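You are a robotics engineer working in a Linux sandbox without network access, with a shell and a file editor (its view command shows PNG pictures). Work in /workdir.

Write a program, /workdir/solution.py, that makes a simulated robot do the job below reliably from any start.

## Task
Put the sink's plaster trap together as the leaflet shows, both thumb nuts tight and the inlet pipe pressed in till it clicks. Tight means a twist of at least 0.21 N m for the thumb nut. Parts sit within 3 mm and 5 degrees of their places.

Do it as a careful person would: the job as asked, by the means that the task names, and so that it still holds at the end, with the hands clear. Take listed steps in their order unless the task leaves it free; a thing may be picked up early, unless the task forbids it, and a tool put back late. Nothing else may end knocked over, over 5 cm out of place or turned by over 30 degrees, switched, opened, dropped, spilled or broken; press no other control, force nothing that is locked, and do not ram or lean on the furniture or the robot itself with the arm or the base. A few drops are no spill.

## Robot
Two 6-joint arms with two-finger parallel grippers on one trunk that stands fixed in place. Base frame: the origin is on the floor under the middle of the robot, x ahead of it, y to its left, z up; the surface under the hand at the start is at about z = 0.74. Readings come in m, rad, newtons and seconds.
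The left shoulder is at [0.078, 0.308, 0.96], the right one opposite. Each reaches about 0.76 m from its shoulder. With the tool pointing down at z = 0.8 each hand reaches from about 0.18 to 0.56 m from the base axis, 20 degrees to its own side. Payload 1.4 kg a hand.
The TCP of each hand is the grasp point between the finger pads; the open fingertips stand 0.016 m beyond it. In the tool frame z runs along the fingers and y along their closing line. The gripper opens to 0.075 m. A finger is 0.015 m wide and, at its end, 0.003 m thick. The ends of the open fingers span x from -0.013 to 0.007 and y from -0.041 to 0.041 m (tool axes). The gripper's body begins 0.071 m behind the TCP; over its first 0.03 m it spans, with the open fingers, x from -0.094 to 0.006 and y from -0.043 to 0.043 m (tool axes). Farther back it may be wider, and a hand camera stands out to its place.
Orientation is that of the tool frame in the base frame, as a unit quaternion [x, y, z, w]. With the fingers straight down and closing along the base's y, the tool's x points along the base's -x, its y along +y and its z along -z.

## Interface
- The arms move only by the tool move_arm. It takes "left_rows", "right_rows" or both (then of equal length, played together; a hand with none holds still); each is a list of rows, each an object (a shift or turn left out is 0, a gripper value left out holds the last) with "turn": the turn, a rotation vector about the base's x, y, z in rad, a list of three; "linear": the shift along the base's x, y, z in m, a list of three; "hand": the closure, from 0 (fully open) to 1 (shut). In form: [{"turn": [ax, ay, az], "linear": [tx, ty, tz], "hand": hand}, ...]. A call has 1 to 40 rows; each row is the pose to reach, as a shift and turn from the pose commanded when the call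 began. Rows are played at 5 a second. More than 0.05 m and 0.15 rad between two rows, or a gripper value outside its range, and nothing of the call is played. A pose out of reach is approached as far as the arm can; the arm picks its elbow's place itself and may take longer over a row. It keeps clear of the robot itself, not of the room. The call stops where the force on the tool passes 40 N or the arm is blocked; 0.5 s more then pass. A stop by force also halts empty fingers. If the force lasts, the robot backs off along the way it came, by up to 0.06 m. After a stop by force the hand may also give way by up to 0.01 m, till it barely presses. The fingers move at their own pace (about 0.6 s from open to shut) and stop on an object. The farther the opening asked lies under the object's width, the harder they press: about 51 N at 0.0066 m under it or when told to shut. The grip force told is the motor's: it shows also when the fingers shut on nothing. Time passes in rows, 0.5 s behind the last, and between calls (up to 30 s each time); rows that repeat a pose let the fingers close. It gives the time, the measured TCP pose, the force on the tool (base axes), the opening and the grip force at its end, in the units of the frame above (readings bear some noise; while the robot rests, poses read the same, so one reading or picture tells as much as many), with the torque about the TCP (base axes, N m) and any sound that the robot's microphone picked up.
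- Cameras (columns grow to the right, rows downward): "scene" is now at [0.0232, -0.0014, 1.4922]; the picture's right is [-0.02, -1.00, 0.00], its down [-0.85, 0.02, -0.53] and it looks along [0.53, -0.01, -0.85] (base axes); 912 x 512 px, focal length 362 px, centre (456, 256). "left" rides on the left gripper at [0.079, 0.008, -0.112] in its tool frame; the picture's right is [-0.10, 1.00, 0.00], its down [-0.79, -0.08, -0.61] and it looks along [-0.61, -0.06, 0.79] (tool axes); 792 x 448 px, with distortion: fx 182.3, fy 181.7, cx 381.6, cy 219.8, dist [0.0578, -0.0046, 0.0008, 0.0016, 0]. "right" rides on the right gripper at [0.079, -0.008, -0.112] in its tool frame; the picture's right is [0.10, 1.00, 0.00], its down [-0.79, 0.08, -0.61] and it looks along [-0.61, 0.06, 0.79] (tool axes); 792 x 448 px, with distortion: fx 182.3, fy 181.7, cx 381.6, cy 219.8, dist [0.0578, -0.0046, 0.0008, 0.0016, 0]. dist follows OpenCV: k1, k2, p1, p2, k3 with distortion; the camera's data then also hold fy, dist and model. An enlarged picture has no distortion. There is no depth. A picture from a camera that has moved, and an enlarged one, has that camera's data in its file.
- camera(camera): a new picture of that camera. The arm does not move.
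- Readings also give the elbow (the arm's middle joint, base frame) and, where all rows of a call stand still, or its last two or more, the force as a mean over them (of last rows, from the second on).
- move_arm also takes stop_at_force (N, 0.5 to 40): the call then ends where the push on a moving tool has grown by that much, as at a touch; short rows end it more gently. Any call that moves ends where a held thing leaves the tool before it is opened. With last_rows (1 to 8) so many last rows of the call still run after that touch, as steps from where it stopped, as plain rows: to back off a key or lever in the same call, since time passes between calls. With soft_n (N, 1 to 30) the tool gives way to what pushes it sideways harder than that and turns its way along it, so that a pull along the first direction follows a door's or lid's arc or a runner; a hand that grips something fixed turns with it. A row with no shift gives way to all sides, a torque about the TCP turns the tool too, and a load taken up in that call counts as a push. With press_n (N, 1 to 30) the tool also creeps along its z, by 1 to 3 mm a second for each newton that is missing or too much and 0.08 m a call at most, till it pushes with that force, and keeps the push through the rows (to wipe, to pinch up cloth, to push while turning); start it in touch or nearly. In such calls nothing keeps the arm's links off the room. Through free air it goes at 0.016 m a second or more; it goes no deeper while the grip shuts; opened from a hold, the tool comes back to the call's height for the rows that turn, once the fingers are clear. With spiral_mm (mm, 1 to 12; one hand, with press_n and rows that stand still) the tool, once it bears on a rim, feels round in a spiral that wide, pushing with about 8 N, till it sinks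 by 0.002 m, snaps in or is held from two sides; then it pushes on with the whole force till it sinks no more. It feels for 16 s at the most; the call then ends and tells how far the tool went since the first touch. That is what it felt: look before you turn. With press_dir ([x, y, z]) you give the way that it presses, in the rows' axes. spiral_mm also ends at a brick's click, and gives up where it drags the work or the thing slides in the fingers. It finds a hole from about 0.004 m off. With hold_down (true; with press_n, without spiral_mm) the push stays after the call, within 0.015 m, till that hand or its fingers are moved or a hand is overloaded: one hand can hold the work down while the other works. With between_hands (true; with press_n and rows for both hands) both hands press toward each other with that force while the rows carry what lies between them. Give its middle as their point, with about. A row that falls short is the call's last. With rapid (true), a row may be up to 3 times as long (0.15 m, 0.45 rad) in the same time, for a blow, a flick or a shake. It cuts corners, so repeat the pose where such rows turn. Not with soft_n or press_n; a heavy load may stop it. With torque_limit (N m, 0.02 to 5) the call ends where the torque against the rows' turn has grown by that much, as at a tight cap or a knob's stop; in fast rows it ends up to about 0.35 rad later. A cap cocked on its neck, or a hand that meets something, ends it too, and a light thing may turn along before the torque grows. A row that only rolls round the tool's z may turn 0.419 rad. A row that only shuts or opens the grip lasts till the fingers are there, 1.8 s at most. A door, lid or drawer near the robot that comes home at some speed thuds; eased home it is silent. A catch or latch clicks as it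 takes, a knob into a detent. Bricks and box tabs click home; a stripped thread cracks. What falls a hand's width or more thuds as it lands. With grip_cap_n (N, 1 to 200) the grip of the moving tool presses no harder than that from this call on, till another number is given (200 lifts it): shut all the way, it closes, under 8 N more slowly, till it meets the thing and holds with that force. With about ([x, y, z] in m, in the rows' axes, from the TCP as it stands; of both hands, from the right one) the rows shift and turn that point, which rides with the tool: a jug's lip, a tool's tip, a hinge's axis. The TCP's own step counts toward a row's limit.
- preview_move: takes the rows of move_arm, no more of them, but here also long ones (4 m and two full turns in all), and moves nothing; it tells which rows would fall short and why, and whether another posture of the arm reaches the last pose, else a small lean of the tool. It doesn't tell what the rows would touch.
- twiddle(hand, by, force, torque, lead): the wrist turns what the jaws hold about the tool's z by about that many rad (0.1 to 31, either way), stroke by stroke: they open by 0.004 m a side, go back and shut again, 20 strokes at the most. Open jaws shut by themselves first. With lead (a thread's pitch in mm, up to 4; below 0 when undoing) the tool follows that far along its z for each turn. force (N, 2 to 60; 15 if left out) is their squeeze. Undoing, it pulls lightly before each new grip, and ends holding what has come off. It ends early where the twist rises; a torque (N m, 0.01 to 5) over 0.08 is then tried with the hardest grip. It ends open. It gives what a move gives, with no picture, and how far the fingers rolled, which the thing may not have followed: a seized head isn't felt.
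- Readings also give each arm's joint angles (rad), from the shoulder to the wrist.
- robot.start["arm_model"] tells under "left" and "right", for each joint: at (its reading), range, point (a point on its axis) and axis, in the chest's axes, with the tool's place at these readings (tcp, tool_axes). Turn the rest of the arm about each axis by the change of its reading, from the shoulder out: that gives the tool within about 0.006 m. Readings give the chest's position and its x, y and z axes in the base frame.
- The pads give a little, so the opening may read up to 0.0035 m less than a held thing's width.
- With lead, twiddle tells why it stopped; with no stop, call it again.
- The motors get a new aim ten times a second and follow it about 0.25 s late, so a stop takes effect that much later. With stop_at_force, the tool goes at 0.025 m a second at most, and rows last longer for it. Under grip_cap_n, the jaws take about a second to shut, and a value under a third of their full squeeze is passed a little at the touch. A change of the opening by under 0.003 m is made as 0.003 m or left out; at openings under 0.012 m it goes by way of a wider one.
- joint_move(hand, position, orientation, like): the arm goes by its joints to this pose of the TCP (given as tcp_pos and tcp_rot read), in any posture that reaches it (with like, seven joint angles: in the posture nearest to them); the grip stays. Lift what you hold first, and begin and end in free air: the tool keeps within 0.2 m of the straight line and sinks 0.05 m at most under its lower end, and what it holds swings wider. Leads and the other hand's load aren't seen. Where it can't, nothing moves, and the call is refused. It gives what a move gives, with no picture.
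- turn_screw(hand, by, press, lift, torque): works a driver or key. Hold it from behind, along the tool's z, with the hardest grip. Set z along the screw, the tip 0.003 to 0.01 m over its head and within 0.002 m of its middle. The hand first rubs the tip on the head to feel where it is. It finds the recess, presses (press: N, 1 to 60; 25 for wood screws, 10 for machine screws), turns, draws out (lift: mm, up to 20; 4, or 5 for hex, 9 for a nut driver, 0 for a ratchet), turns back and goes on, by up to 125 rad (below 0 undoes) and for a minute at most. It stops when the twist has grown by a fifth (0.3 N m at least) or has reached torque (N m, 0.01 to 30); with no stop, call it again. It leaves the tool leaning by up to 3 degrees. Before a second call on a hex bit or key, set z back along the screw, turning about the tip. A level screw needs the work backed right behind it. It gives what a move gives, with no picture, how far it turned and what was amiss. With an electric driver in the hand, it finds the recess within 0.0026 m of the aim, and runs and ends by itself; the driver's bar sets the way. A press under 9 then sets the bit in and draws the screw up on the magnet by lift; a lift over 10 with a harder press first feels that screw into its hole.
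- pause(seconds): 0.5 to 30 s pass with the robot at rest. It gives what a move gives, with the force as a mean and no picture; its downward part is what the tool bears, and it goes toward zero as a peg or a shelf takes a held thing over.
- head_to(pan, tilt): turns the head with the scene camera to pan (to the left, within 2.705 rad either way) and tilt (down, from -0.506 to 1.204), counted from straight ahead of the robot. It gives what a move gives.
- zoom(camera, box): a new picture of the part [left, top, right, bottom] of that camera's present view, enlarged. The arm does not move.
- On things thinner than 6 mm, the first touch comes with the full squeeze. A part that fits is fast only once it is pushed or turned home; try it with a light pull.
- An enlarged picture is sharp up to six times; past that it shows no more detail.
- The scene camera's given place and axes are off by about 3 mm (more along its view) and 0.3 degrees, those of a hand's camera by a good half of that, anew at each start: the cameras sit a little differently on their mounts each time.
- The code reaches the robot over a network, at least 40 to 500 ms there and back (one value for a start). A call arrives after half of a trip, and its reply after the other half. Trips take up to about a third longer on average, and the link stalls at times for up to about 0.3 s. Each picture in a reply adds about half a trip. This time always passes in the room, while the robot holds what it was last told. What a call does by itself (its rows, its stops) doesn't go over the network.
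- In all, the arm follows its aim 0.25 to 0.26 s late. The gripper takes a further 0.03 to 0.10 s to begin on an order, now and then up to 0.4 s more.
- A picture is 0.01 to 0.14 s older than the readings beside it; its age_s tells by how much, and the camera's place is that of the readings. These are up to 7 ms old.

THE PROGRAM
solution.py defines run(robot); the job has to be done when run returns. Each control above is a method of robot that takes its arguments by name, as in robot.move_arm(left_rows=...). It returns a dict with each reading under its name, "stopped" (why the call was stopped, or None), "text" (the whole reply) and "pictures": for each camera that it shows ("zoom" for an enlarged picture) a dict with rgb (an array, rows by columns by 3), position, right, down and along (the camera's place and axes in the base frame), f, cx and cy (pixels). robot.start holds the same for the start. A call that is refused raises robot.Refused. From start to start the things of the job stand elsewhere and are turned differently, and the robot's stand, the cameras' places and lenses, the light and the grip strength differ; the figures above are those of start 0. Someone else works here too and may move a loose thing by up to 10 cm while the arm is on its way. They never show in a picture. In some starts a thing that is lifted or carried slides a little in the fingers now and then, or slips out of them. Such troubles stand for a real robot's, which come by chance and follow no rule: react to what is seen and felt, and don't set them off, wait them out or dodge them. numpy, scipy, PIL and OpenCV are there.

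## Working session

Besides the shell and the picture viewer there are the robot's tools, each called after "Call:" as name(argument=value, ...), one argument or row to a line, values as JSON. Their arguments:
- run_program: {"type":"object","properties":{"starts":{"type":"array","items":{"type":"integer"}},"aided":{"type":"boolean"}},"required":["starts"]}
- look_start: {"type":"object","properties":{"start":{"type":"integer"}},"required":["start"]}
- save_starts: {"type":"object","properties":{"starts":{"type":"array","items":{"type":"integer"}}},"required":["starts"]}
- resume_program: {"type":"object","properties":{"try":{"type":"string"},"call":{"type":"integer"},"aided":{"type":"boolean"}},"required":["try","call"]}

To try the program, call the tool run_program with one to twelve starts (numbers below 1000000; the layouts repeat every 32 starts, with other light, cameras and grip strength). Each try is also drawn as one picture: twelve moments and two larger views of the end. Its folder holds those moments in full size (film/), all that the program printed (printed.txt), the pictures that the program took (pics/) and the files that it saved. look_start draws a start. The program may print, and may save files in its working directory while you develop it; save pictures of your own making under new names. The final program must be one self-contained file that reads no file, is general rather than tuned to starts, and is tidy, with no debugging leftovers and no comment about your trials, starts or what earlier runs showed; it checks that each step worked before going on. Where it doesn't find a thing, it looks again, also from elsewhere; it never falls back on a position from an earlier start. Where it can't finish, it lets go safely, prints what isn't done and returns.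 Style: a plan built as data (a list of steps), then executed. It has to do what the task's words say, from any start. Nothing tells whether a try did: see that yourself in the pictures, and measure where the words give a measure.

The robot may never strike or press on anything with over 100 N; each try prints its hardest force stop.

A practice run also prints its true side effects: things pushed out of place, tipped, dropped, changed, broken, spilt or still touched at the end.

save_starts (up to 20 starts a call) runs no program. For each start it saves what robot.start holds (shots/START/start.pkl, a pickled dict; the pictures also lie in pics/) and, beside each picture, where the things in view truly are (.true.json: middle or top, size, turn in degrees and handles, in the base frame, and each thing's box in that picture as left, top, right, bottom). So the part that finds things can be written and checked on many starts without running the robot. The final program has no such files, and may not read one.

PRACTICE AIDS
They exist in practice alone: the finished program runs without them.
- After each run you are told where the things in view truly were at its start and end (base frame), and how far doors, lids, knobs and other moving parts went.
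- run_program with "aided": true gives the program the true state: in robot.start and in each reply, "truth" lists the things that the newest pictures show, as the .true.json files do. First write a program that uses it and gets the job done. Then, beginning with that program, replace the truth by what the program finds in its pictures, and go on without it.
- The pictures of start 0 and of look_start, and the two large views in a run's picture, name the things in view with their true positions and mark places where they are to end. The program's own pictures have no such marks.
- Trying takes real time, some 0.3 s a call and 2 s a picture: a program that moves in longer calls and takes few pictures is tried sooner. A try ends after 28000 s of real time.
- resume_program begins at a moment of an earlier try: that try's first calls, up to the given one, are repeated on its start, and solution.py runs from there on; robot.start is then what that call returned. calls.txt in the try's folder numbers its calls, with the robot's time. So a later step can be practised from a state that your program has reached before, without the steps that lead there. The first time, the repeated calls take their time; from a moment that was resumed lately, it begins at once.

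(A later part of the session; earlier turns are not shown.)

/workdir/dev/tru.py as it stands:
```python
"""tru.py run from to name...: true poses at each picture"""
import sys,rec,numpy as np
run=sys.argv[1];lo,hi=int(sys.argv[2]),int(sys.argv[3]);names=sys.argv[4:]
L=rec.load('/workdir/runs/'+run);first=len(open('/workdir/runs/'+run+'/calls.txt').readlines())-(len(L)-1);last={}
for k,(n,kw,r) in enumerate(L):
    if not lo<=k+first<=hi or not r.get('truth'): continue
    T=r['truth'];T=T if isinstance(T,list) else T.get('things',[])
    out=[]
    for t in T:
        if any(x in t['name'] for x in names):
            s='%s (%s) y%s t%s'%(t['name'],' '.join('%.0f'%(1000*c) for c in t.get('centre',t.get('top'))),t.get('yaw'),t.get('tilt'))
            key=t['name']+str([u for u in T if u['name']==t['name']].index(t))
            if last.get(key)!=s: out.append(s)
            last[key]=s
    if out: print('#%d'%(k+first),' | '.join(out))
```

```bash
cd /workdir/dev; awk '/#77 l/,/#100 /' ../runs/039_start102/log.txt | sed 's/  */ /g' | cut -c1-150;  awk '/#116 /,/#132 /' ../runs/039_start102/log.txt | sed 's/  */ /g' | cut -c1-150 | head -32; python3 tru.py 039_start102 77 130 yellow tank
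```

```text
 bear #77 l at [753.7 69.6 945. ] err [ 99.6 22.8 135.7] F [-11.6 3.2 -0.8] w 4.0
 . #79 scene yellow weir: sup 0.78 shown 0.60 d [-1.6 -6.3 -0.8] r 4.1
 . #80 left yellow weir: sup 0.74 shown 0.60 d [-2.7 0.1 0.4] r 0.2
 ENTER
 go #81 l at [333.8 -22.2 913.9] err [7.8 4. 2.9] F [0.1 0.1 1.7] w 4.0 in tank (-1.1 -1.3 111.4 y3.4 t1.7)
 . #82 left yellow weir: sup 0.72 shown 0.58 d [ 0.3 -0.2 -0.1] r 0.4
 . #82 left tank: sup 0.56 shown 0.96 d [ 0.2 -1. 2.5] r 0.5
 slide #83 l at [331.9 -23.2 895. ] err [6.9 3.6 2.2] F [ 1.6 -0.7 1.5] w 4.0 in tank (1.5 -1.5 92.3 y3.0 t1.7)
 shake #84 l at [333.4 -23.8 895.3] err [8.5 3. 2.6] F [ 1.5 -0.3 0. ] w 4.0 in tank (0.1 -0.1 92.8 y3.2 t1.6)
 shake #85 l at [331.8 -24.3 895.8] err [6.9 2.5 3.1] F [ 0.8 -0.9 -1.3] w 4.0 in tank (2.3 0.0 93.6 y2.5 t1.4)
 shake #86 l at [329.7 -24.2 893.9] err [4.8 2.6 1.3] F [ 0.6 -0.9 -0.5] w 4.0 in tank (4.8 -0.6 92.0 y1.6 t1.4)
 . #87 left yellow weir: sup 0.72 shown 0.58 d [-0.2 0.2 -0.2] r 0.3
 . #87 left tank: sup 0.58 shown 0.93 d [ 0.4 -0.3 1. ] r 0.2
 . #88 scene yellow weir: sup 0.77 shown 0.57 d [-0.6 0.9 -0.4] r 0.9
 . #88 scene tank: sup 0.56 shown 0.59 d [-0.3 0.2 0.6] r 0.1
 shake #89 l at [332.1 -25. 877.9] err [6.4 2.7 6.1] F [ 0.5 -1. 1.9] w 4.0 in tank (2.7 0.5 76.4 y2.0 t1.5)
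 shake #90 l at [332.1 -24.5 869.7] err [6.4 3.2 4. ] F [-0.9 0.8 0.8] w 4.0 in tank (2.3 -0.1 68.1 y2.1 t1.5)
 slide #92 l at [334.1 -24.9 895.2] err [8.5 2.8 2.7] F [ 0.4 -0.7 -1.9] w 4.0 in tank (0.3 0.4 93.0 y2.9 t1.5)
 shake #93 l at [332.9 -24.8 894.9] err [7.3 2.9 2.4] F [ 0.6 -0.7 -0.2] w 4.0 in tank (1.0 -0.5 92.6 y3.3 t1.7)
 shake #94 l at [331.7 -23.9 893.7] err [6.1 3.8 1.2] F [-1.1 0.7 -0.2] w 4.0 in tank (2.2 -1.7 91.4 y2.7 t1.6)
 shake #95 l at [330.6 -23.6 892.8] err [5. 4.1 0.3] F [-0.2 0.9 -1.1] w 4.0 in tank (3.9 -2.2 90.7 y1.8 t1.4)
 . #96 left yellow weir: sup 0.62 shown 0.65 d [-2.2 4.5 -1. ] r 4.4
 . #96 left tank: sup 0.58 shown 0.92 d [ 0.4 -0. 0.6] r 0.3
 . #97 scene yellow weir: sup 0.77 shown 0.59 d [ 1.5 -3. 2.5] r 1.8
 . #97 scene tank: sup 0.54 shown 0.60 d [-0.3 0.1 0.5] r 0.1
 shake #98 l at [332.8 -24.9 877.6] err [6.8 2.9 5.3] F [-0.2 0.1 -0.1] w 4.0 in tank (2.1 0.4 75.4 y2.1 t1.5)
 shake #99 l at [332.9 -24.3 869.1] err [6.9 3.5 2. ] F [ 0.9 -0.5 -1.1] w 4.0 in tank (1.6 -0.6 66.4 y2.1 t1.7)
 slide #101 l at [334.8 -25.1 896.5] err [8.9 2.8 3.3] F [-0.2 0.2 -2.4] w 4.0 in tank (-0.1 0.3 93.5 y2.8 t1.8)
 shake #102 l at [333.4 -25.4 896.7] err [7.5 2.5 3.5] F [ 1.2 -0.9 0.1] w 4.0 in tank (1.2 -0.1 93.5 y3.2 t1.7)
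 shake #103 l at [332.1 -24.3 894.8] err [6.2 3.6 1.6] F [-0.2 -0.4 -0.5] w 4.0 in tank (2.6 -1.6 91.7 y2.4 t1.6)
 shake #104 l at [330.8 -24.7 894.5] err [4.9 3.2 1.2] F [-0.7 1.1 -0.9] w 4.0 in tank (4.4 -1.3 91.8 y1.6 t1.5)
 . #105 left yellow weir: sup 0.79 shown 0.58 d [-0.6 2. 2.1] r 1.5
 . #105 left tank: sup 0.58 shown 0.94 d [0.1 0.2 0.8] r 0.3
 . #106 scene yellow weir: sup 0.76 shown 0.59 d [ 0. -0.4 -1.2] r 1.2
 . #106 scene tank: sup 0.55 shown 0.59 d [-0.4 0.3 0.3] r 0.1
 shake #107 l at [331.3 -25.5 879.6] err [5.5 2.1 7.6] F [-1.2 0.5 1.4] w 4.0 in tank (4.3 0.7 77.9 y1.8 t1.2)
 shake #108 l at [334.6 -25.8 871.3] err [8.8 1.8 6.9] F [ 0.7 -1.1 0.6] w 4.0 in tank (0.3 2.7 69.9 y2.3 t1.9)
 slide #110 l at [334.7 -25.8 897.3] err [8.9 1.9 4.5] F [ 1.8 -2.1 -1.7] w 4.0 in tank (0.3 1.6 95.0 y3.0 t1.5)
 shake #111 l at [333.3 -24.6 896.3] err [7.5 3.1 3.5] F [ 1.7 -1.4 0.1] w 4.0 in tank (0.9 -0.5 93.7 y3.2 t1.6)
 shake #112 l at [332.6 -24.4 895. ] err [6.9 3.3 2.2] F [ 0.4 -0.7 -0.4] w 4.0 in tank (1.6 -0.7 92.5 y2.6 t1.6)
 shake #113 l at [331.4 -23.6 893.2] err [5.6 4.2 0.4] F [-0.3 -0.3 -0.7] w 4.0 in tank (3.0 -2.0 90.8 y1.9 t1.6)
 . #114 left yellow weir: sup 0.73 shown 0.62 d [-1. 2. 1.2] r 1.8
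 . #114 left tank: sup 0.58 shown 0.93 d [ 2.6 -1.9 0.5] r 0.4
 . #115 scene yellow weir: sup 0.75 shown 0.61 d [ 2. -3.5 -0.1] r 2.7
 . #115 scene tank: sup 0.54 shown 0.61 d [ 1.4 -2. 1. ] r 0.4
 shake #116 l at [332.5 -24.8 874.6] err [6.6 2.4 3.4] F [ 0.4 0.1 -0.6] w 4.0 in tank (2.4 1.2 73.5 y2.0 t1.5)
 TROUBLE enter the yellow weir does not go in
Trying again: the yellow weir does not go in.
WITHDRAW
 go #119 l at [ 201.9 459.2 1040.5] err [9. 2.1 5.6] F [-0.5 -1. -2. ] w 4.0
 anchor #120 l at [ 192.1 457.7 1039.8] err [-0.7 0.6 5. ] behind [-0.4 -0.6 0.6 -0.5 -0.6 -0.6] lead [ 0.2 -0.1 0. 0.2 0.1 0.2]
CHECKPOINT 120
STOCK
 . #121 scene tank: sup 0.53 shown 1.00 d [ 0.7 -1. 0.3] r 0.3
 . #121 scene lid: sup 0.57 shown 1.00 d [-0.1 0.2 -0.2] r 0.2
 . #121 scene blue weir: sup 0.77 shown 0.84 d [ 1.1 -0.4 0.1] r 1.0
 . #121 scene green weir: sup 0.49 shown 0.56 d [-0.6 0. -0.6] r 0.7
 . #121 scene basket: sup 0.67 shown 1.00 d [-0. -0.1 -0.1] r 0.1
 . #121 scene first nut: sup 0.66 shown 1.00 d [ 0. 0.1 -0.3] r 0.1
 . #121 scene second nut: sup 0.66 shown 1.00 d [ 0.1 0. -0.3] r 0.0
 . #121 scene pipe: sup 0.65 shown 1.00 d [ 0. 0.1 -0.3] r 0.2
known tank(359.3 -65.1 740.1 y-152.5 t0.0) lid(513.5 121.6 740.0 y172.7 t0.1) blue weir(695.4 0.6 746.0 y0.1 t0.8) yellow weir(196.6 464.7 961.8 y-37.
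AT #121 03:00:01 cpu 48
HOP left yellow weir skew 42 take(199.7 457.9 1039.4 y52.1 t43.4) q[-26. 4. 94. 97. 130. 35.] spare 124 -> seat (347.8 -71.1 789.1 y-152.5 t0.0) q[ 48
 ENTER
 go #122 l at [322.3 -25.5 907.4] err [-3.1 1.6 -2.7] F [ 0.9 -0.6 1.9] w 4.0 in tank (15.3 -3.8 105.5 y0.1 t1.0)
 . #123 left yellow weir: sup 0.70 shown 0.62 d [-0. 0.7 -3.5] r 5.0
 . #123 left tank: sup 0.59 shown 0.96 d [ 0.2 -1.7 0.5] r 0.3
 slide #124 l at [323.1 -26.8 890.3] err [-1.6 -0.4 -1.1] F [ 1.5 -0.8 1.2] w 4.0 in tank (14.7 -0.4 89.7 y0.3 t0.5)
 . #125 left yellow weir: sup 0.71 shown 0.63 d [-0.3 0.3 -0.1] r 0.2
 . #125 left tank: sup 0.59 shown 0.96 d [2. 0.4 0.1] r 0.5
 . #126 scene yellow weir: sup 0.76 shown 0.67 d [-0.1 0. 2.1] r 4.4
 . #126 scene tank: sup 0.58 shown 0.59 d [ 0.7 -0.9 0.7] r 0.3
 shake #127 l at [325. -28.5 873.2] err [-1.1 -0.4 1.5] F [-1.6 0.3 0.3] w 4.0 in tank (13.8 0.1 71.6 y0.1 t0.1)
 LOWER
 slide #128 l at [325.3 -28.6 849.1] err [-0.8 -0.6 0.4] F [-0.3 0.5 1.3] w 4.0 in tank (13.5 0.3 47.4 y0.3 t0.1)
 RELEASE
 grip #129 l at [325.2 -28.7 848.8] err [-0.9 -0.6 0.1] F [ 0.7 -0.1 0.8] w 14.0
go #131 l at [ 192.9 455.4 1036.2] err [ 0.1 -1.7 1.2] F [ 1.9 1.6 -0.5] w 14.0
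anchor #131 l at [ 192.9 455.4 1036.2] err [ 0.1 -1.7 1.2] behind [-0.5 -0.1 -0.8 0.5 0. 0.1] lead [-0.1 0.1 -0.1 -0.1 -0.1 0. ]
WITHDRAW
CHECKPOINT 131
STOCK
 . #132 scene tank: sup 0.54 shown 0.97 d [ 0.6 -0.8 0.2] r 0.2
 . #132 scene lid: sup 0.57 shown 1.00 d [-0. 0.2 -0.1] r 0.1
 . #132 scene blue weir: sup 0.81 shown 0.84 d [ 1.1 -0.4 0.1] r 1.0
 . #132 scene green weir: sup 0.49 shown 0.56 d [-0.4 0. -0.3] r 0.3
 . #132 scene basket: sup 0.66 shown 1.00 d [ 0.1 -0.1 -0.1] r 0.1
 . #132 scene first nut: sup 0.67 shown 1.00 d [ 0.1 0.1 -0.2] r 0.1
 . #132 scene second nut: sup 0.65 shown 1.00 d [ 0.1 0.1 -0.3] r 0.0
 . #132 scene pipe: sup 0.64 shown 1.00 d [ 0.1 0.2 -0.3] r 0.2
known tank(359.3 -65.2 740.2 y-152.5 t0.0) lid(513.4 121.6 740.0 y172.7 t0.1) blue weir(695.3 0.6 746.0 y0.1 t0.9) yellow weir(347.8 -71.3 744.2 y-152
INSPECT
 . #133 scene tank: sup 0.57 shown 0.96 d [ 0.6 -0.8 0.2] r 0.3
 . #133 scene yellow weir: sup 0.80 shown 0.56 d [ 0.1 -0.4 0.1] r 0.5
 . #133 scene yellow weir: sup 0.80 shown 0.56 d [ 0.1 -0.4 0.1] r 0.5
 . #133 scene yellow weir: sup 0.79 shown 0.57 d [-0.7 -0.2 -1.1] r 0.6
 . #133 scene yellow weir: sup 0.78 shown 0.58 d [-1.5 -0. -2.3] r 0.6
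 . #133 scene yellow weir: sup 0.77 shown 0.58 d [-2.3 0.1 -3.4] r 0.7
 . #133 scene yellow weir: sup 0.31 shown 0.64 d [ 0.1 0.8 -1.9] r 1.9
 . #133 scene yellow weir: sup 0.29 shown 0.65 d [-0.7 0.6 -2.6] r 1.5
 . #133 scene yellow weir: sup 0.29 shown 0.68 d [-1.8 -1.8 0.1] r 2.0
 . #133 scene yellow weir: sup 0.29 shown 0.68 d [-2.1 -1.5 -2.9] r 1.1
 . #133 scene yellow weir: sup 0.10 shown 0.72 d [ 0.1 -1.3 -0.1] r 1.1
 . #133 scene yellow weir: sup 0.11 shown 0.74 d [ 0.3 -0.6 -0.6] r 2.5
 . #133 scene yellow weir: sup 0.08 shown 0.74 d [-0.3 1.5 0.2] r 1.0
 . #133 scene yellow weir: sup 0.11 shown 0.75 d [-1.7 -0.8 -1.1] r 2.4
 . #133 scene yellow weir: sup 0.05 shown 0.75 d [-0.7 0.7 -2.7] r 1.7
 . #133 scene yellow weir: sup 0.07 shown 0.80 d [-0.5 -2.1 -0.7] r 1.8
 . #133 scene yellow weir: sup 0.09 shown 0.84 d [ 0. -1.1 1.7] r 2.2
 . #133 scene yellow weir: sup 0.08 shown 0.83 d [0.7 1.2 0.7] r 1.5
 . #133 scene yellow weir: sup 0.08 shown 0.84 d [ 0.7 -0.4 -1. ] r 3.2
 . #133 scene yellow weir: sup 0.11 shown 0.85 d [-0.5 -1.6 0.8] r 1.7
 . #133 scene yellow weir: sup 0.25 shown 0.90 d [2.4 1.4 3.2] r 0.4
 . #133 scene yellow weir: sup 0.26 shown 0.93 d [ 2.2 -0.3 2.4] r 1.2
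 . #133 scene yellow weir: sup 0.25 shown 0.90 d [0.3 0.5 2.8] r 1.1
 . #133 scene yellow weir: sup 0.26 shown 0.90 d [-0.7 0.9 1.7] r 1.0
 . #133 scene yellow weir: sup 0.27 shown 0.91 d [ 0.7 -0.6 -2.1] r 1.7
 . #133 scene yellow weir: sup 0.27 shown 0.94 d [-0.5 -1.4 -1.7] r 0.7
 . #133 scene yellow weir: sup 0.28 shown 0.99 d [0.6 0.5 1.2] r 2.0
 . #133 scene yellow weir: sup 0.28 shown 0.99 d [-0.1 0.7 -0.6] r 2.2
 . #133 scene yellow weir: sup 0.27 shown 1.00 d [ 0.3 -0. -1.7] r 1.5
 . #133 scene yellow weir: sup 0.26 shown 1.00 d [-1.3 -0.9 -0.3] r 1.2
 . #133 scene yellow weir: sup 0.25 shown 1.00 d [-0.9 -0.1 -1.3] r 1.5
 . #133 scene yellow weir: sup 0.80 shown 0.56 d [ 0.1 -0.4 0.1] r 0.5
off yellow weir 0.0 True
Done: slide the yellow weir into its slots.
AT #133 03:00:58 cpu 51
HOP left blue weir skew 24 take(690.9 48.0 814.5 y-91.5 t65.9) q[ 12. 72. 48. 4. 45. -39.] spare 23 -> seat (384.3 -52.4 774.2 y-152.5 t0.1) q[ 38. 18
 TAKE
 go #134 l at [694. 48.7 865.1] err [2.1 0.7 5.6] F [ 5.6 -1.3 1.1] w 45.0
 . #135 left blue weir: sup 0.64 shown 0.85 d [2.7 2. 0.8] r 0.5
 slide #136 l at [692.7 49.4 835.2] err [-0.3 1. 0.5] F [-5.2 0.4 1.3] w 45.0
 . #137 left blue weir: sup 0.76 shown 0.85 d [ 2.2 -0.8 -1.8] r 0.3
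 slide #138 l at [696.7 48.6 819.8] err [1.8 0.3 5.6] F [-8.3 1.5 1.1] w 45.0
 slide #139 l at [694.4 48.5 818.5] err [ -0.4 0.3 -10.8] F [ 4.6 -0.5 -2. ] w 45.0
 slide #140 l at [695.1 48. 813.9] err [ 0.3 -0.1 -0.4] F [-5.8 1.5 1.9] w 45.0
 grip #141 l at [687.4 45.3 808.9] err [-7.5 -3. -5.4] F [-6.3 2.9 3.4] w 8.5
 LIFT
 WORK_LOOSE
 bear #142 l at [691. 49.5 809.5] err [-3.9 1.1 0.7] F [-3.6 2.7 2.2] w 8.5
 bear #143 l at [691.4 49.8 810.1] err [-3.5 1.5 0.6] F [-9.6 2.9 2.8] w 8.5
 bear #144 l at [686.5 47.4 809.5] err [0. 0. 0.] F [ 0.2 1.1 -0.6] w 8.0 STOP stopped in row 3 (left hand): the arm was blocked; the commanded pose i
 bear #145 l at [686.6 45.2 810.7] err [0. 0. 0.] F [-8.8 0.8 -1.4] w 8.0 STOP stopped in row 6 (left hand): the arm was blocked; the commanded pose i
 bear #146 l at [772.9 84.6 922.1] err [ 77.9 36.2 111.6] F [ 0.3 1.4 -2.3] w 4.0
 . #148 scene blue weir: sup 0.67 shown 0.69 d [ 7.6 -2.3 -6.5] r 2.9
 . #149 left blue weir: sup 0.85 shown 0.71 d [-1.8 -1.2 3.5] r 0.3
 ENTER
 go #150 l at [368.5 -2. 918.3] err [7.5 5. 2.1] F [-0.5 0.2 1.3] w 4.0 in tank (-41.5 -2.2 111.2 y2.6 t2.1)
 . #151 left blue weir: sup 0.75 shown 0.74 d [ 0.3 -0. -0.3] r 0.4
 . #151 left tank: sup 0.58 shown 0.75 d [ 1. -0.4 -0.6] r 0.4
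 slide #152 l at [367.7 -2. 899.1] err [7.3 4.4 2.5] F [0.5 1.1 3.4] w 4.0 in tank (-40.8 -2.3 92.2 y2.5 t2.2)
 shake #153 l at [368.6 -1.2 898.4] err [8.3 5.2 1.8] F [ 0.8 -2.1 0.2] w 4.0 in tank (-41.9 -2.6 91.5 y2.4 t2.2)
 shake #154 l at [363.6 -1. 894.3] err [ 3.4 5.4 -2.4] F [-0.2 1. -0.4] w 4.0 in tank (-36.1 -5.5 86.9 y2.0 t2.0)
 shake #155 l at [362.9 -1.1 893.4] err [ 2.7 5.3 -3.3] F [ 3.7 -1.4 -1.7] w 4.0 in tank (-34.9 -5.4 86.3 y1.8 t1.6)
 . #156 left blue weir: sup 0.77 shown 0.72 d [ 0.5 -0.1 -0.2] r 0.5
 . #156 left tank: sup 0.56 shown 0.81 d [ 1.3 -0. 0.7] r 0.2
 . #157 scene blue weir: sup 0.74 shown 0.75 d [-0.6 1.4 0.8] r 0.6
 . #157 scene tank: sup 0.54 shown 0.82 d [ 0.5 -0.6 0.3] r 0.3
 shake #158 l at [367.3 -3.1 877.2] err [5.8 4.6 2.9] F [-0.8 -0.3 0.7] w 4.0 in tank (-38.9 -2.2 72.3 y2.2 t1.3)
 slide #160 l at [367.7 -2.9 899.5] err [6.5 4.9 4.2] F [0.6 0.6 2. ] w 4.0 in tank (-39.5 -2.7 94.2 y2.0 t1.9)
 shake #161 l at [368.5 -1.6 897.3] err [7.4 6.2 2. ] F [-0.5 -0.5 0.1] w 4.0 in tank (-41.4 -4.2 91.5 y2.5 t2.4)
 shake #162 l at [365.4 -2.5 893.2] err [ 4.3 5.3 -2. ] F [-0.4 -0.1 -1. ] w 4.0 in tank (-37.0 -4.8 87.5 y2.2 t1.9)
 shake #163 l at [364.2 -2.4 892. ] err [ 3.1 5.4 -3.3] F [-1. 0. 0.6] w 4.0 in tank (-35.3 -5.2 86.4 y1.7 t1.7)
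 . #164 left blue weir: sup 0.73 shown 0.75 d [-0.7 1.9 -2.3] r 0.5
 . #164 left tank: sup 0.55 shown 0.80 d [ 0.4 0.7 -0. ] r 0.6
 . #165 scene blue weir: sup 0.76 shown 0.75 d [ 0.9 -1.3 1.2] r 0.6
 . #165 scene tank: sup 0.53 shown 0.81 d [0.1 0.2 0.2] r 0.6
 shake #166 l at [366.2 -3.4 876.2] err [4.9 4.3 1. ] F [-0.2 -0.6 -0.9] w 4.0 in tank (-37.7 -2.6 70.3 y2.1 t1.4)
 slide #168 l at [369.7 -2.8 901.4] err [8.5 5. 5.3] F [ 0.1 -0.1 2.2] w 4.0 in tank (-41.9 -1.8 95.4 y2.4 t1.9)
 shake #169 l at [368.5 -2.6 897.5] err [7.3 5.3 1.3] F [ 0.9 0.4 -1.7] w 4.0 in tank (-40.6 -3.5 90.8 y2.4 t2.3)
 shake #170 l at [366.3 -1.6 894.6] err [ 5.1 6.3 -1.5] F [-0.5 -0.1 -0.5] w 4.0 in tank (-38.4 -5.4 87.8 y2.2 t2.1)
 shake #171 l at [363.8 -2.9 893. ] err [ 2.6 5. -3.2] F [ 0.5 -0.3 -0.2] w 4.0 in tank (-34.4 -5.1 86.4 y1.8 t1.7)
 . #172 left blue weir: sup 0.76 shown 0.72 d [ 0.9 -1.7 -1.3] r 0.9
 . #172 left tank: sup 0.55 shown 0.78 d [-0.1 1.4 0.2] r 0.9
 . #173 scene blue weir: sup 0.76 shown 0.73 d [-1. 2.5 0.5] r 0.8
 . #173 scene tank: sup 0.53 shown 0.80 d [-0.4 1. -0.1] r 0.9
 shake #174 l at [365.6 -3.2 874.3] err [ 4.1 4.8 -1.1] F [ 1.4 -0.1 0.2] w 4.0 in tank (-36.9 -4.1 67.9 y2.1 t1.5)
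 slide #176 l at [369.9 -3.7 900.6] err [8.4 4.7 4.3] F [-1. 0.4 0.8] w 4.0 in tank (-41.5 -1.5 94.5 y2.6 t1.7)
 shake #177 l at [367.9 -2.1 896.8] err [6.4 6.3 0.4] F [-1.1 0.3 -0.8] w 4.0 in tank (-40.3 -4.9 89.9 y2.4 t2.4)
 shake #178 l at [365.6 -2. 893.9] err [ 4. 6.4 -2.4] F [-0.2 -0.3 -0.7] w 4.0 in tank (-37.4 -6.1 87.0 y2.3 t2.1)
 shake #179 l at [363.7 -2.9 892.1] err [ 2.2 5.4 -4.3] F [ 1.3 -0.8 -1.2] w 4.0 in tank (-34.3 -6.0 85.2 y1.7 t1.9)
 shake #180 l at [362.4 -3.9 892.3] err [ 0.9 4.5 -4.1] F [ 0. -0.4 -0.2] w 4.0 in tank (-32.2 -5.4 85.6 y1.4 t1.6)
 . #181 left blue weir: sup 0.74 shown 0.71 d [ 2. -3.4 -1.2] r 1.1
 . #181 left tank: sup 0.53 shown 0.80 d [-0.7 1.5 -0. ] r 1.0
 . #182 scene blue weir: sup 0.75 shown 0.74 d [-1.9 4.3 0.1] r 0.5
 . #182 scene tank: sup 0.33 shown 0.80 d [-0.5 1.4 -0.5] r 1.2
 . #182 scene tank: sup 0.55 shown 0.79 d [-1.2 2. 0.1] r 1.5
 shake #183 l at [364.4 -6.5 883.4] err [5.2 0.3 8. ] F [1.1 0. 0.9] w 4.0 in tank (-34.9 2.5 78.5 y1.4 t1.1)
 shake #184 l at [367.4 -8.3 882.7] err [ 8.1 -1.8 15.2] F [-0.8 1.4 1.4] w 4.0 in tank (-37.4 7.0 79.0 y1.6 t2.5)
 TROUBLE enter the blue weir does not go in
Trying again: the blue weir does not go in.
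WITHDRAW
 go #187 l at [ 200.3 462.9 1041.9] err [9.3 3.6 6.6] F [ 0.9 -0.5 -1.9] w 4.0
< truncated lines 195-203 >
...0
 . #189 scene pipe: sup 0.64 shown 1.00 d [ 0.1 0.1 -0.2] r 0.2
known tank(358.4 -63.3 740.2 y-150.8 t0.1) lid(513.3 121.6 739.9 y172.7 t0.1) blue weir(172.1 439.3 963.6 y-38.1 t56.0) yellow weir(347.0 -69.6 744.2 
AT #189 03:05:43 cpu 61
HOP left blue weir skew 42 take(196.0 458.9 1039.6 y51.8 t44.0) q[-25. 2. 97. 95. 131. 36.] spare 131 -> seat (382.9 -49.7 774.2 y-150.8 t0.1) q[ 38. 
 ENTER
 go #190 l at [357.7 -5.6 911. ] err [-1.7 1.7 -3.5] F [-1.5 0.6 -0.2] w 4.0 in tank (-26.9 -2.9 105.0 y0.1 t0.7)
 . #191 left blue weir: sup 0.75 shown 0.72 d [ 0.6 -2.7 1.2] r 2.1
 . #191 left tank: sup 0.58 shown 0.75 d [ 2.8 -0. 0.2] r 1.2
 slide #192 l at [357.7 -4.3 891.5] err [-2. 2.3 -4.8] F [-0.2 0.3 1.4] w 4.0 in tank (-27.4 -3.8 85.6 y0.2 t1.0)
 . #193 left blue weir: sup 0.77 shown 0.71 d [ 0.6 0.1 -1. ] r 1.9
 . #193 left tank: sup 0.57 shown 0.80 d [-0.4 -1.3 -0.2] r 0.2
 . #194 scene blue weir: sup 0.71 shown 0.73 d [ 1.1 -0.8 1.6] r 0.7
 . #194 scene tank: sup 0.22 shown 0.79 d [0.8 0.6 1. ] r 0.3
 . #194 scene tank: sup 0.55 shown 0.78 d [ 2.2 -0.4 0.2] r 1.1
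 shake #195 l at [360.4 -7. 870.5] err [-0.4 0.2 -1.5] F [-0.7 -0.3 -0.6] w 4.0 in tank (-28.0 -0.3 68.1 y0.1 t0.4)
 LOWER
 slide #196 l at [360.3 -6.6 833.6] err [-0.3 0.4 -0.3] F [-0.1 -0.3 1.9] w 4.0 in tank (-28.3 -0.3 31.5 y0.2 t0.1)
 RELEASE
 grip #197 l at [360.1 -6.6 831.8] err [-0.6 0.5 -2.1] F [ 0.7 -1. 1.9] w 14.0
go #199 l at [ 192.8 460.8 1036.7] err [1.1 0.5 1.6] F [ 1. -0.7 -1.7] w 14.0
anchor #199 l at [ 192.8 460.8 1036.7] err [1.1 0.5 1.6] behind [-0.4 -0.5 -0.3 0.4 0.1 0.1] lead [-0.1 0.1 -0.1 -0.1 -0.1 -0. ]
WITHDRAW
CHECKPOINT 199
STOCK
 . #200 scene tank: sup 0.55 shown 0.89 d [ 0.6 -1. 0.2] r 0.3
 . #200 scene lid: sup 0.57 shown 1.00 d [-0. 0.1 -0.1] r 0.1
 . #200 scene green weir: sup 0.64 shown 0.82 d [ 1.2 -0.1 0.2] r 1.7
 . #200 scene basket: sup 0.66 shown 1.00 d [ 0. -0.1 -0. ] r 0.1
 . #200 scene first nut: sup 0.68 shown 1.00 d [ 0.1 0. -0.2] r 0.0
 . #200 scene second nut: sup 0.65 shown 1.00 d [ 0.1 0. -0.2] r 0.0
 . #200 scene pipe: sup 0.63 shown 1.00 d [ 0.1 0.1 -0.2] r 0.2
known tank(360.8 -63.8 740.1 y-149.5 t0.0) lid(513.3 121.6 739.9 y172.7 t0.1) blue weir(385.0 -49.6 744.1 y-149.5 t0.0) yellow weir(349.6 -70.4 744.1 
INSPECT
 . #201 scene tank: sup 0.56 shown 0.89 d [ 0.6 -1.1 0.3] r 0.3
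 . #201 scene blue weir: sup 0.76 shown 0.43 d [-0.1 0.1 -1.2] r 1.1
 . #201 scene blue weir: sup 0.76 shown 0.43 d [-0.1 0.1 -1.2] r 1.1
 . #201 scene blue weir: sup 0.65 shown 0.60 d [-0.6 -0.3 -1.5] r 0.6
 . #201 scene blue weir: sup 0.66 shown 0.58 d [-1.7 -0. -2.7] r 0.7
 . #201 scene blue weir: sup 0.64 shown 0.61 d [-2.3 0. -4.4] r 0.9
 . #201 scene blue weir: sup 0.33 shown 0.64 d [-2. -0.3 -1.3] r 3.1
 . #201 scene blue weir: sup 0.27 shown 0.67 d [-1.4 -1.6 -0.3] r 0.4
 . #201 scene blue weir: sup 0.26 shown 0.68 d [-2.4 -1.5 -2. ] r 0.8
 . #201 scene blue weir: sup 0.29 shown 0.68 d [-1.2 0.2 -2.6] r 3.6
 . #201 scene blue weir: sup 0.07 shown 0.72 d [-0.1 1.1 0.1] r 1.4
 . #201 scene blue weir: sup 0.10 shown 0.71 d [ 0. 0.2 -1.1] r 2.7
 . #201 scene blue weir: sup 0.08 shown 0.76 d [ 0. -0.8 0.2] r 1.1
 . #201 scene blue weir: sup 0.07 shown 0.76 d [-0.3 -0.3 -0.2] r 1.8
 . #201 scene blue weir: sup 0.11 shown 0.79 d [ 0.2 -0.3 0.6] r 2.3
 . #201 scene blue weir: sup 0.12 shown 0.80 d [0.8 0.8 0.2] r 2.4
 . #201 scene blue weir: sup 0.12 shown 0.81 d [0.6 0.7 1.4] r 0.9
 . #201 scene blue weir: sup 0.13 shown 0.81 d [-0.3 1. -0.2] r 1.2
 . #201 scene blue weir: sup 0.12 shown 0.82 d [-0.9 0.4 -1.1] r 1.0
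 . #201 scene blue weir: sup 0.15 shown 0.86 d [0.8 0.7 2.1] r 1.4
 . #201 scene blue weir: sup 0.14 shown 0.86 d [0.3 0.4 0.8] r 0.7
 . #201 scene blue weir: sup 0.12 shown 0.89 d [ 0.7 0.6 -0.3] r 1.1
 . #201 scene blue weir: sup 0.10 shown 0.91 d [ 0.1 -0.3 -1.3] r 1.1
 . #201 scene blue weir: sup 0.12 shown 0.93 d [0.6 1. 0.4] r 2.5
 . #201 scene blue weir: sup 0.27 shown 0.96 d [1.8 0.9 1.1] r 2.6
 . #201 scene blue weir: sup 0.26 shown 0.97 d [0.7 0.6 0.4] r 2.5
 . #201 scene blue weir: sup 0.24 shown 0.99 d [-0. 0. -0.4] r 2.3
 . #201 scene blue weir: sup 0.22 shown 0.99 d [-0.4 0.6 0.1] r 0.9
 . #201 scene blue weir: sup 0.24 shown 1.00 d [-0.6 -0.7 -1.1] r 0.3
 . #201 scene blue weir: sup 0.23 shown 1.00 d [-1.7 0.2 -2.7] r 1.5
 . #201 scene blue weir: sup 0.21 shown 1.00 d [0.5 0.3 0.6] r 2.2
 . #201 scene blue weir: sup 0.76 shown 0.43 d [-0.1 0.1 -1.2] r 1.1
off blue weir 0.0 True
Done: slide the blue weir into its slots.
AT #201 03:06:45 cpu 64
HOP left green weir skew 36 take(729.0 47.0 795.1 y-90.4 t61.9) q[ 16. 82. 31. 8. 62. -40.] spare 6 -> seat (314.6 -91.6 789.2 y-149.7 t0.1) q[ 55. 14
 TAKE
 go #202 l at [730.8 47.5 841.9] err [1.5 0.5 1.7] F [-6.8 2.5 0.4] w 45.0
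 . #203 left green weir: sup 0.58 shown 0.82 d [ 1.3 2.9 -1.4] r 5.6
 slide #204 l at [733.8 48.3 814.4] err [ 2.1 0.5 -0.6] F [-4.5 0.3 0.7] w 45.0
 . #205 left green weir: sup 0.50 shown 0.71 d [2.9 6.4 4.3] r 1.0
 slide #206 l at [728.3 51.4 778.9] err [ -3.1 2.3 -17.3] F [10.5 -3.4 -3. ] w 45.0
 slide #207 l at [729.3 49.7 805.7] err [-1.6 1.4 -5.2] F [ 0.4 0.7 -1.9] w 45.0
 slide #208 l at [733.6 48.1 804.4] err [2.9 0.2 8.8] F [0.7 0. 0.2] w 45.0
 slide #209 l at [725.2 50.1 793.4] err [ -5.5 2.3 -17.2] F [-4.1 1. -1.5] w 45.0
 slide #210 l at [729.2 46.7 795.6] err [-1.4 -0.9 0.1] F [-4.8 0. 1. ] w 45.0
 grip #211 l at [725.9 46.3 794. ] err [-4.9 -1.8 -1.7] F [-8.5 4.4 2.2] w 10.3
 LIFT
 WORK_LOOSE
 bear #212 l at [729.5 49.9 794.8] err [-1.6 1.6 0.7] F [-11. 3.4 2.6] w 10.0
 bear #213 l at [730.6 50.1 795.4] err [-0.4 1.9 0.5] F [ 2.7 -0.1 1.2] w 10.0
 bear #214 l at [731.7 49.9 797.2] err [0.8 1.6 1.8] F [-15.4 4.8 -0.1] w 10.0
 bear #215 l at [767.2 54.3 863.4] err [36.2 5.8 66. ] F [-1. -0.5 -2.1] w 3.7
 . #217 scene green weir: sup 0.79 shown 0.65 d [ 3.4 -4.9 -3.7] r 1.6
 . #218 left green weir: sup 0.77 shown 0.64 d [ 3. -4.8 -0.2] r 0.6
 ENTER
 go #219 l at [286.4 -44.1 905.4] err [-0.2 0.1 -1.4] F [ 0.4 -0.7 2.1] w 3.7 in tank (55.1 0.6 110.0 y-0.2 t0.1)
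 . #220 left green weir: sup 0.75 shown 0.62 d [ 0.2 -0. 0.5] r 0.3
 . #220 left tank: sup 0.60 shown 0.82 d [-0.8 -1.7 1.7] r 0.4
 slide #221 l at [286.2 -43.6 885.6] err [-0.5 -0.1 -0.7] F [0.5 0. 1.7] w 3.7 in tank (54.8 -0.1 90.6 y0.1 t0.1)
 . #222 left green weir: sup 0.76 shown 0.63 d [0.1 0. 0.2] r 0.2
 . #222 left tank: sup 0.57 shown 0.85 d [-0.4 -0.9 0.2] r 0.1
 . #223 scene green weir: sup 0.66 shown 0.60 d [-1. 1.5 1.8] r 0.9
 . #223 scene tank: sup 0.54 shown 0.55 d [ 0.3 -0.6 0.2] r 0.1
 shake #224 l at [291.3 -48.6 872.2] err [ 3.9 -3.4 8.9] F [-1.5 1.1 4. ] w 3.7 in tank (52.5 6.6 80.8 y0.3 t1.6)
 shake #225 l at [294.9 -55.9 871. ] err [ 7.5 -10.4 16.4] F [ 0.4 -0.5 1.4] w 3.7 in tank (53.6 16.8 82.1 y-0.2 t4.1)
 slide #227 l at [287.7 -43.6 880.2] err [ 0.1 1.2 -3.8] F [ 0.3 0.2 -2.4] w 3.7 in tank (53.5 -1.5 86.7 y0.1 t0.6)
 . #228 left green weir: sup 0.70 shown 0.67 d [-0.1 0. -1.4] r 1.9
 . #228 left tank: sup 0.55 shown 0.89 d [-1. -3.8 1.9] r 0.3
 . #229 scene green weir: sup 0.65 shown 0.67 d [ 1.6 -3.9 -3.6] r 2.6
 . #229 scene tank: sup 0.25 shown 0.56 d [-1.8 -0.2 -0.7] r 0.6
 . #229 scene tank: sup 0.54 shown 0.58 d [-0.7 -3.5 -0. ] r 0.4
 shake #230 l at [285.1 -45.8 870.4] err [0.6 0.2 0.7] F [ 0.6 -0.2 0.4] w 3.7 in tank (54.0 0.9 71.4 y0.0 t0.3)
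 LOWER
 slide #231 l at [285.6 -45.8 848.1] err [1.2 0.3 1.4] F [-1.3 0.5 2.4] w 3.7 in tank (53.1 1.0 49.0 y0.3 t0.1)
 RELEASE
 grip #232 l at [285. -46.7 848.2] err [ 0.6 -0.4 1.4] F [-1.7 1.7 1.7] w 13.8
go #234 l at [ 192.5 462. 1035.3] err [-0.6 1.3 -0.6] F [-0.3 -1.4 -4. ] w 13.8
anchor #234 l at [ 192.5 462. 1035.3] err [-0.6 1.3 -0.6] behind [-0.2 -0.6 -0.5 0.4 -0.1 -0. ] lead [-0.1 -0.1 0. -0.2 -0.2 -0. ]
WITHDRAW
CHECKPOINT 234
STOCK
 . #235 scene tank: sup 0.55 shown 0.85 d [-0.4 0.2 -0.2] r 0.2
 . #235 scene lid: sup 0.57 shown 1.00 d [-0.1 0.1 -0.2] r 0.1
 . #235 scene basket: sup 0.67 shown 1.00 d [-0.1 -0.1 -0. ] r 0.0
 . #235 scene first nut: sup 0.69 shown 1.00 d [-0. 0. -0.2] r 0.1
 . #235 scene second nut: sup 0.65 shown 1.00 d [ 0. 0. -0.3] r 0.0
 . #235 scene pipe: sup 0.64 shown 1.00 d [ 0. 0.1 -0.2] r 0.2
known tank(360.4 -67.9 740.4 y-149.3 t0.1) lid(513.3 121.6 739.9 y172.7 t0.1) blue weir(384.5 -53.7 744.3 y-149.3 t0.1) yellow weir(349.2 -74.6 744.4 
INSPECT
 . #236 scene tank: sup 0.56 shown 0.85 d [-0.4 0.4 -0.1] r 0.2
 . #236 scene green weir: sup 0.59 shown 0.58 d [-0. -0. -0.4] r 0.8
 . #236 scene green weir: sup 0.59 shown 0.58 d [-0. -0. -0.4] r 0.8
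 . #236 scene green weir: sup 0.59 shown 0.57 d [-0.6 -0.4 -0.9] r 0.9
 . #236 scene green weir: sup 0.58 shown 0.60 d [-1.2 -0.7 -1.4] r 0.9
 . #236 scene green weir: sup 0.59 shown 0.60 d [-1.8 -1.1 -1.9] r 1.0
 . #236 scene green weir: sup 0.58 shown 0.60 d [-2.4 -1.4 -2.5] r 1.1
 . #236 scene green weir: sup 0.25 shown 0.65 d [ 0.2 -0.8 1.2] r 0.6
 . #236 scene green weir: sup 0.25 shown 0.65 d [-0.4 -0.6 -0.1] r 0.6
 . #236 scene green weir: sup 0.24 shown 0.69 d [-0.3 -1.7 0.2] r 1.5
 . #236 scene green weir: sup 0.29 shown 0.72 d [ 0.5 -0.8 -1. ] r 4.9
 . #236 scene green weir: sup 0.26 shown 0.70 d [-1.9 -1.6 -2.8] r 1.5
 . #236 scene green weir: sup 0.13 shown 0.77 d [ 1. 1.5 -2.8] r 3.2
 . #236 scene green weir: sup 0.10 shown 0.75 d [-0.1 -0.1 1.1] r 1.0
 . #236 scene green weir: sup 0.10 shown 0.75 d [-0.7 0.2 -0.5] r 0.9
 . #236 scene green weir: sup 0.13 shown 0.76 d [-0.5 0.9 -2. ] r 2.2
 . #236 scene green weir: sup 0.24 shown 0.84 d [2.1 0.7 0.9] r 2.6
 . #236 scene green weir: sup 0.30 shown 0.81 d [ 2.8 -0.1 3.1] r 1.0
 . #236 scene green weir: sup 0.29 shown 0.86 d [2.1 0.4 1.1] r 1.2
 . #236 scene green weir: sup 0.29 shown 0.85 d [1.2 0.3 0.8] r 0.7
 . #236 scene green weir: sup 0.29 shown 0.85 d [ 0.5 0.8 -1.1] r 1.4
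 . #236 scene green weir: sup 0.29 shown 0.86 d [-0.4 1. -1.7] r 0.8
 . #236 scene green weir: sup 0.24 shown 0.90 d [-0.6 -1.3 -0.2] r 0.8
 . #236 scene green weir: sup 0.29 shown 0.88 d [-1.8 1.1 -3.7] r 0.5
 . #236 scene green weir: sup 0.24 shown 0.95 d [1.4 0.5 0.8] r 1.0
 . #236 scene green weir: sup 0.25 shown 0.96 d [ 0.9 0.5 -0.6] r 1.1
 . #236 scene green weir: sup 0.25 shown 0.96 d [-0.1 0.5 -0.8] r 0.6
 . #236 scene green weir: sup 0.26 shown 0.98 d [-0.9 0.7 -2. ] r 0.4
 . #236 scene green weir: sup 0.25 shown 0.98 d [-1.5 0.8 -3.2] r 0.7
 . #236 scene green weir: sup 0.26 shown 0.99 d [-2.9 0.8 -2.6] r 1.2
 . #236 scene green weir: sup 0.21 shown 1.00 d [-2.6 -1.9 -2.1] r 1.5
 . #236 scene green weir: sup 0.59 shown 0.58 d [-0. -0. -0.4] r 0.8
off green weir 0.0 True
Done: slide the green weir into its slots.
FINAL #236
 shake #116 l at [332.5 -24.8 874.6] err [6.6 2.4 3.4] F [ 0.4 0.1 -0.6] w 4.0 in tank (2.4 1.2 73.5 y2.0 t1.5)
 TROUBLE enter the yellow weir does not go in
Trying again: the yellow weir does not go in.
WITHDRAW
 go #119 l at [ 201.9 459.2 1040.5] err [9. 2.1 5.6] F [-0.5 -1. -2. ] w 4.0
 anchor #120 l at [ 192.1 457.7 1039.8] err [-0.7 0.6 5. ] behind [-0.4 -0.6 0.6 -0.5 -0.6 -0.6] lead [ 0.2 -0.1 0. 0.2 0.1 0.2]
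CHECKPOINT 120
STOCK
 . #121 scene tank: sup 0.53 shown 1.00 d [ 0.7 -1. 0.3] r 0.3
 . #121 scene lid: sup 0.57 shown 1.00 d [-0.1 0.2 -0.2] r 0.2
 . #121 scene blue weir: sup 0.77 shown 0.84 d [ 1.1 -0.4 0.1] r 1.0
 . #121 scene green weir: sup 0.49 shown 0.56 d [-0.6 0. -0.6] r 0.7
 . #121 scene basket: sup 0.67 shown 1.00 d [-0. -0.1 -0.1] r 0.1
 . #121 scene first nut: sup 0.66 shown 1.00 d [ 0. 0.1 -0.3] r 0.1
 . #121 scene second nut: sup 0.66 shown 1.00 d [ 0.1 0. -0.3] r 0.0
 . #121 scene pipe: sup 0.65 shown 1.00 d [ 0. 0.1 -0.3] r 0.2
known tank(359.3 -65.1 740.1 y-152.5 t0.0) lid(513.5 121.6 740.0 y172.7 t0.1) blue weir(695.4 0.6 746.0 y0.1 t0.8) yellow weir(196.6 464.7 961.8 y-37.
AT #121 03:00:01 cpu 48
HOP left yellow weir skew 42 take(199.7 457.9 1039.4 y52.1 t43.4) q[-26. 4. 94. 97. 130. 35.] spare 124 -> seat (347.8 -71.1 789.1 y-152.5 t0.0) q[ 48
 ENTER
 go #122 l at [322.3 -25.5 907.4] err [-3.1 1.6 -2.7] F [ 0.9 -0.6 1.9] w 4.0 in tank (15.3 -3.8 105.5 y0.1 t1.0)
 . #123 left yellow weir: sup 0.70 shown 0.62 d [-0. 0.7 -3.5] r 5.0
 . #123 left tank: sup 0.59 shown 0.96 d [ 0.2 -1.7 0.5] r 0.3
 slide #124 l at [323.1 -26.8 890.3] err [-1.6 -0.4 -1.1] F [ 1.5 -0.8 1.2] w 4.0 in tank (14.7 -0.4 89.7 y0.3 t0.5)
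 . #125 left yellow weir: sup 0.71 shown 0.63 d [-0.3 0.3 -0.1] r 0.2
 . #125 left tank: sup 0.59 shown 0.96 d [2. 0.4 0.1] r 0.5
 . #126 scene yellow weir: sup 0.76 shown 0.67 d [-0.1 0. 2.1] r 4.4
 . #126 scene tank: sup 0.58 shown 0.59 d [ 0.7 -0.9 0.7] r 0.3
 shake #127 l at [325. -28.5 873.2] err [-1.1 -0.4 1.5] F [-1.6 0.3 0.3] w 4.0 in tank (13.8 0.1 71.6 y0.1 t0.1)
 LOWER
 slide #128 l at [325.3 -28.6 849.1] err [-0.8 -0.6 0.4] F [-0.3 0.5 1.3] w 4.0 in tank (13.5 0.3 47.4 y0.3 t0.1)
 RELEASE
#77 trap tank (350 -71 792) y-153.0 t0 | middle yellow weir (790 20 938) y-148.0 t44 | yellow pot (902 100 754) y-168.0 t0
#78 middle yellow weir (801 24 946) y-144.0 t45
#81 middle yellow weir (361 -63 882) y-149.0 t3
#83 middle yellow weir (360 -64 865) y-149.0 t2
#84 middle yellow weir (361 -65 865) y-149.0 t2
#85 middle yellow weir (358 -67 865) y-150.0 t2
#86 middle yellow weir (356 -67 864) y-151.0 t2
#89 trap tank (350 -72 792) y-153.0 t0 | middle yellow weir (359 -68 849) y-151.0 t2
#90 middle yellow weir (360 -66 841) y-150.0 t2
#91 middle yellow weir (361 -66 863) y-150.0 t2
#92 middle yellow weir (362 -66 865) y-150.0 t2
#93 middle yellow weir (361 -66 865) y-149.0 t2
#94 middle yellow weir (358 -66 864) y-150.0 t2
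#95 middle yellow weir (357 -66 863) y-151.0 t2
#98 trap tank (350 -71 792) y-153.0 t0 | middle yellow weir (360 -67 848) y-150.0 t2
#99 middle yellow weir (360 -66 839) y-150.0 t2
#100 middle yellow weir (362 -67 864) y-150.0 t2
#101 middle yellow weir (362 -66 865) y-149.0 t2
#102 middle yellow weir (361 -67 865) y-149.0 t2
#103 middle yellow weir (358 -66 864) y-150.0 t2
#104 middle yellow weir (357 -67 864) y-151.0 t2
#107 middle yellow weir (357 -68 851) y-151.0 t1
#108 trap tank (352 -74 792) y-152.0 t0 | middle yellow weir (362 -68 842) y-150.0 t2
#109 middle yellow weir (362 -67 861) y-150.0 t2
#110 middle yellow weir (362 -68 866) y-150.0 t2
#111 middle yellow weir (361 -66 865) y-149.0 t2
#112 middle yellow weir (359 -67 864) y-150.0 t2
#113 middle yellow weir (357 -66 863) y-151.0 t2
#116 trap tank (351 -73 792) y-152.0 t0 | middle yellow weir (361 -68 845) y-150.0 t2
#117 middle yellow weir (362 -67 867) y-150.0 t2
#118 middle yellow weir (363 -68 897) y-149.0 t2
#119 middle yellow weir (223 480 988) y-36.0 t34
#120 middle yellow weir (215 478 988) y-37.0 t34
#122 middle yellow weir (348 -68 876) y-152.0 t2
#124 middle yellow weir (348 -73 864) y-153.0 t3
#126 middle yellow weir (348 -73 863) y-153.0 t3
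#127 middle yellow weir (352 -72 844) y-152.0 t1
#128 middle yellow weir (352 -72 820) y-152.0 t1
#129 middle yellow weir (352 -74 777) y-153.0 t0
```

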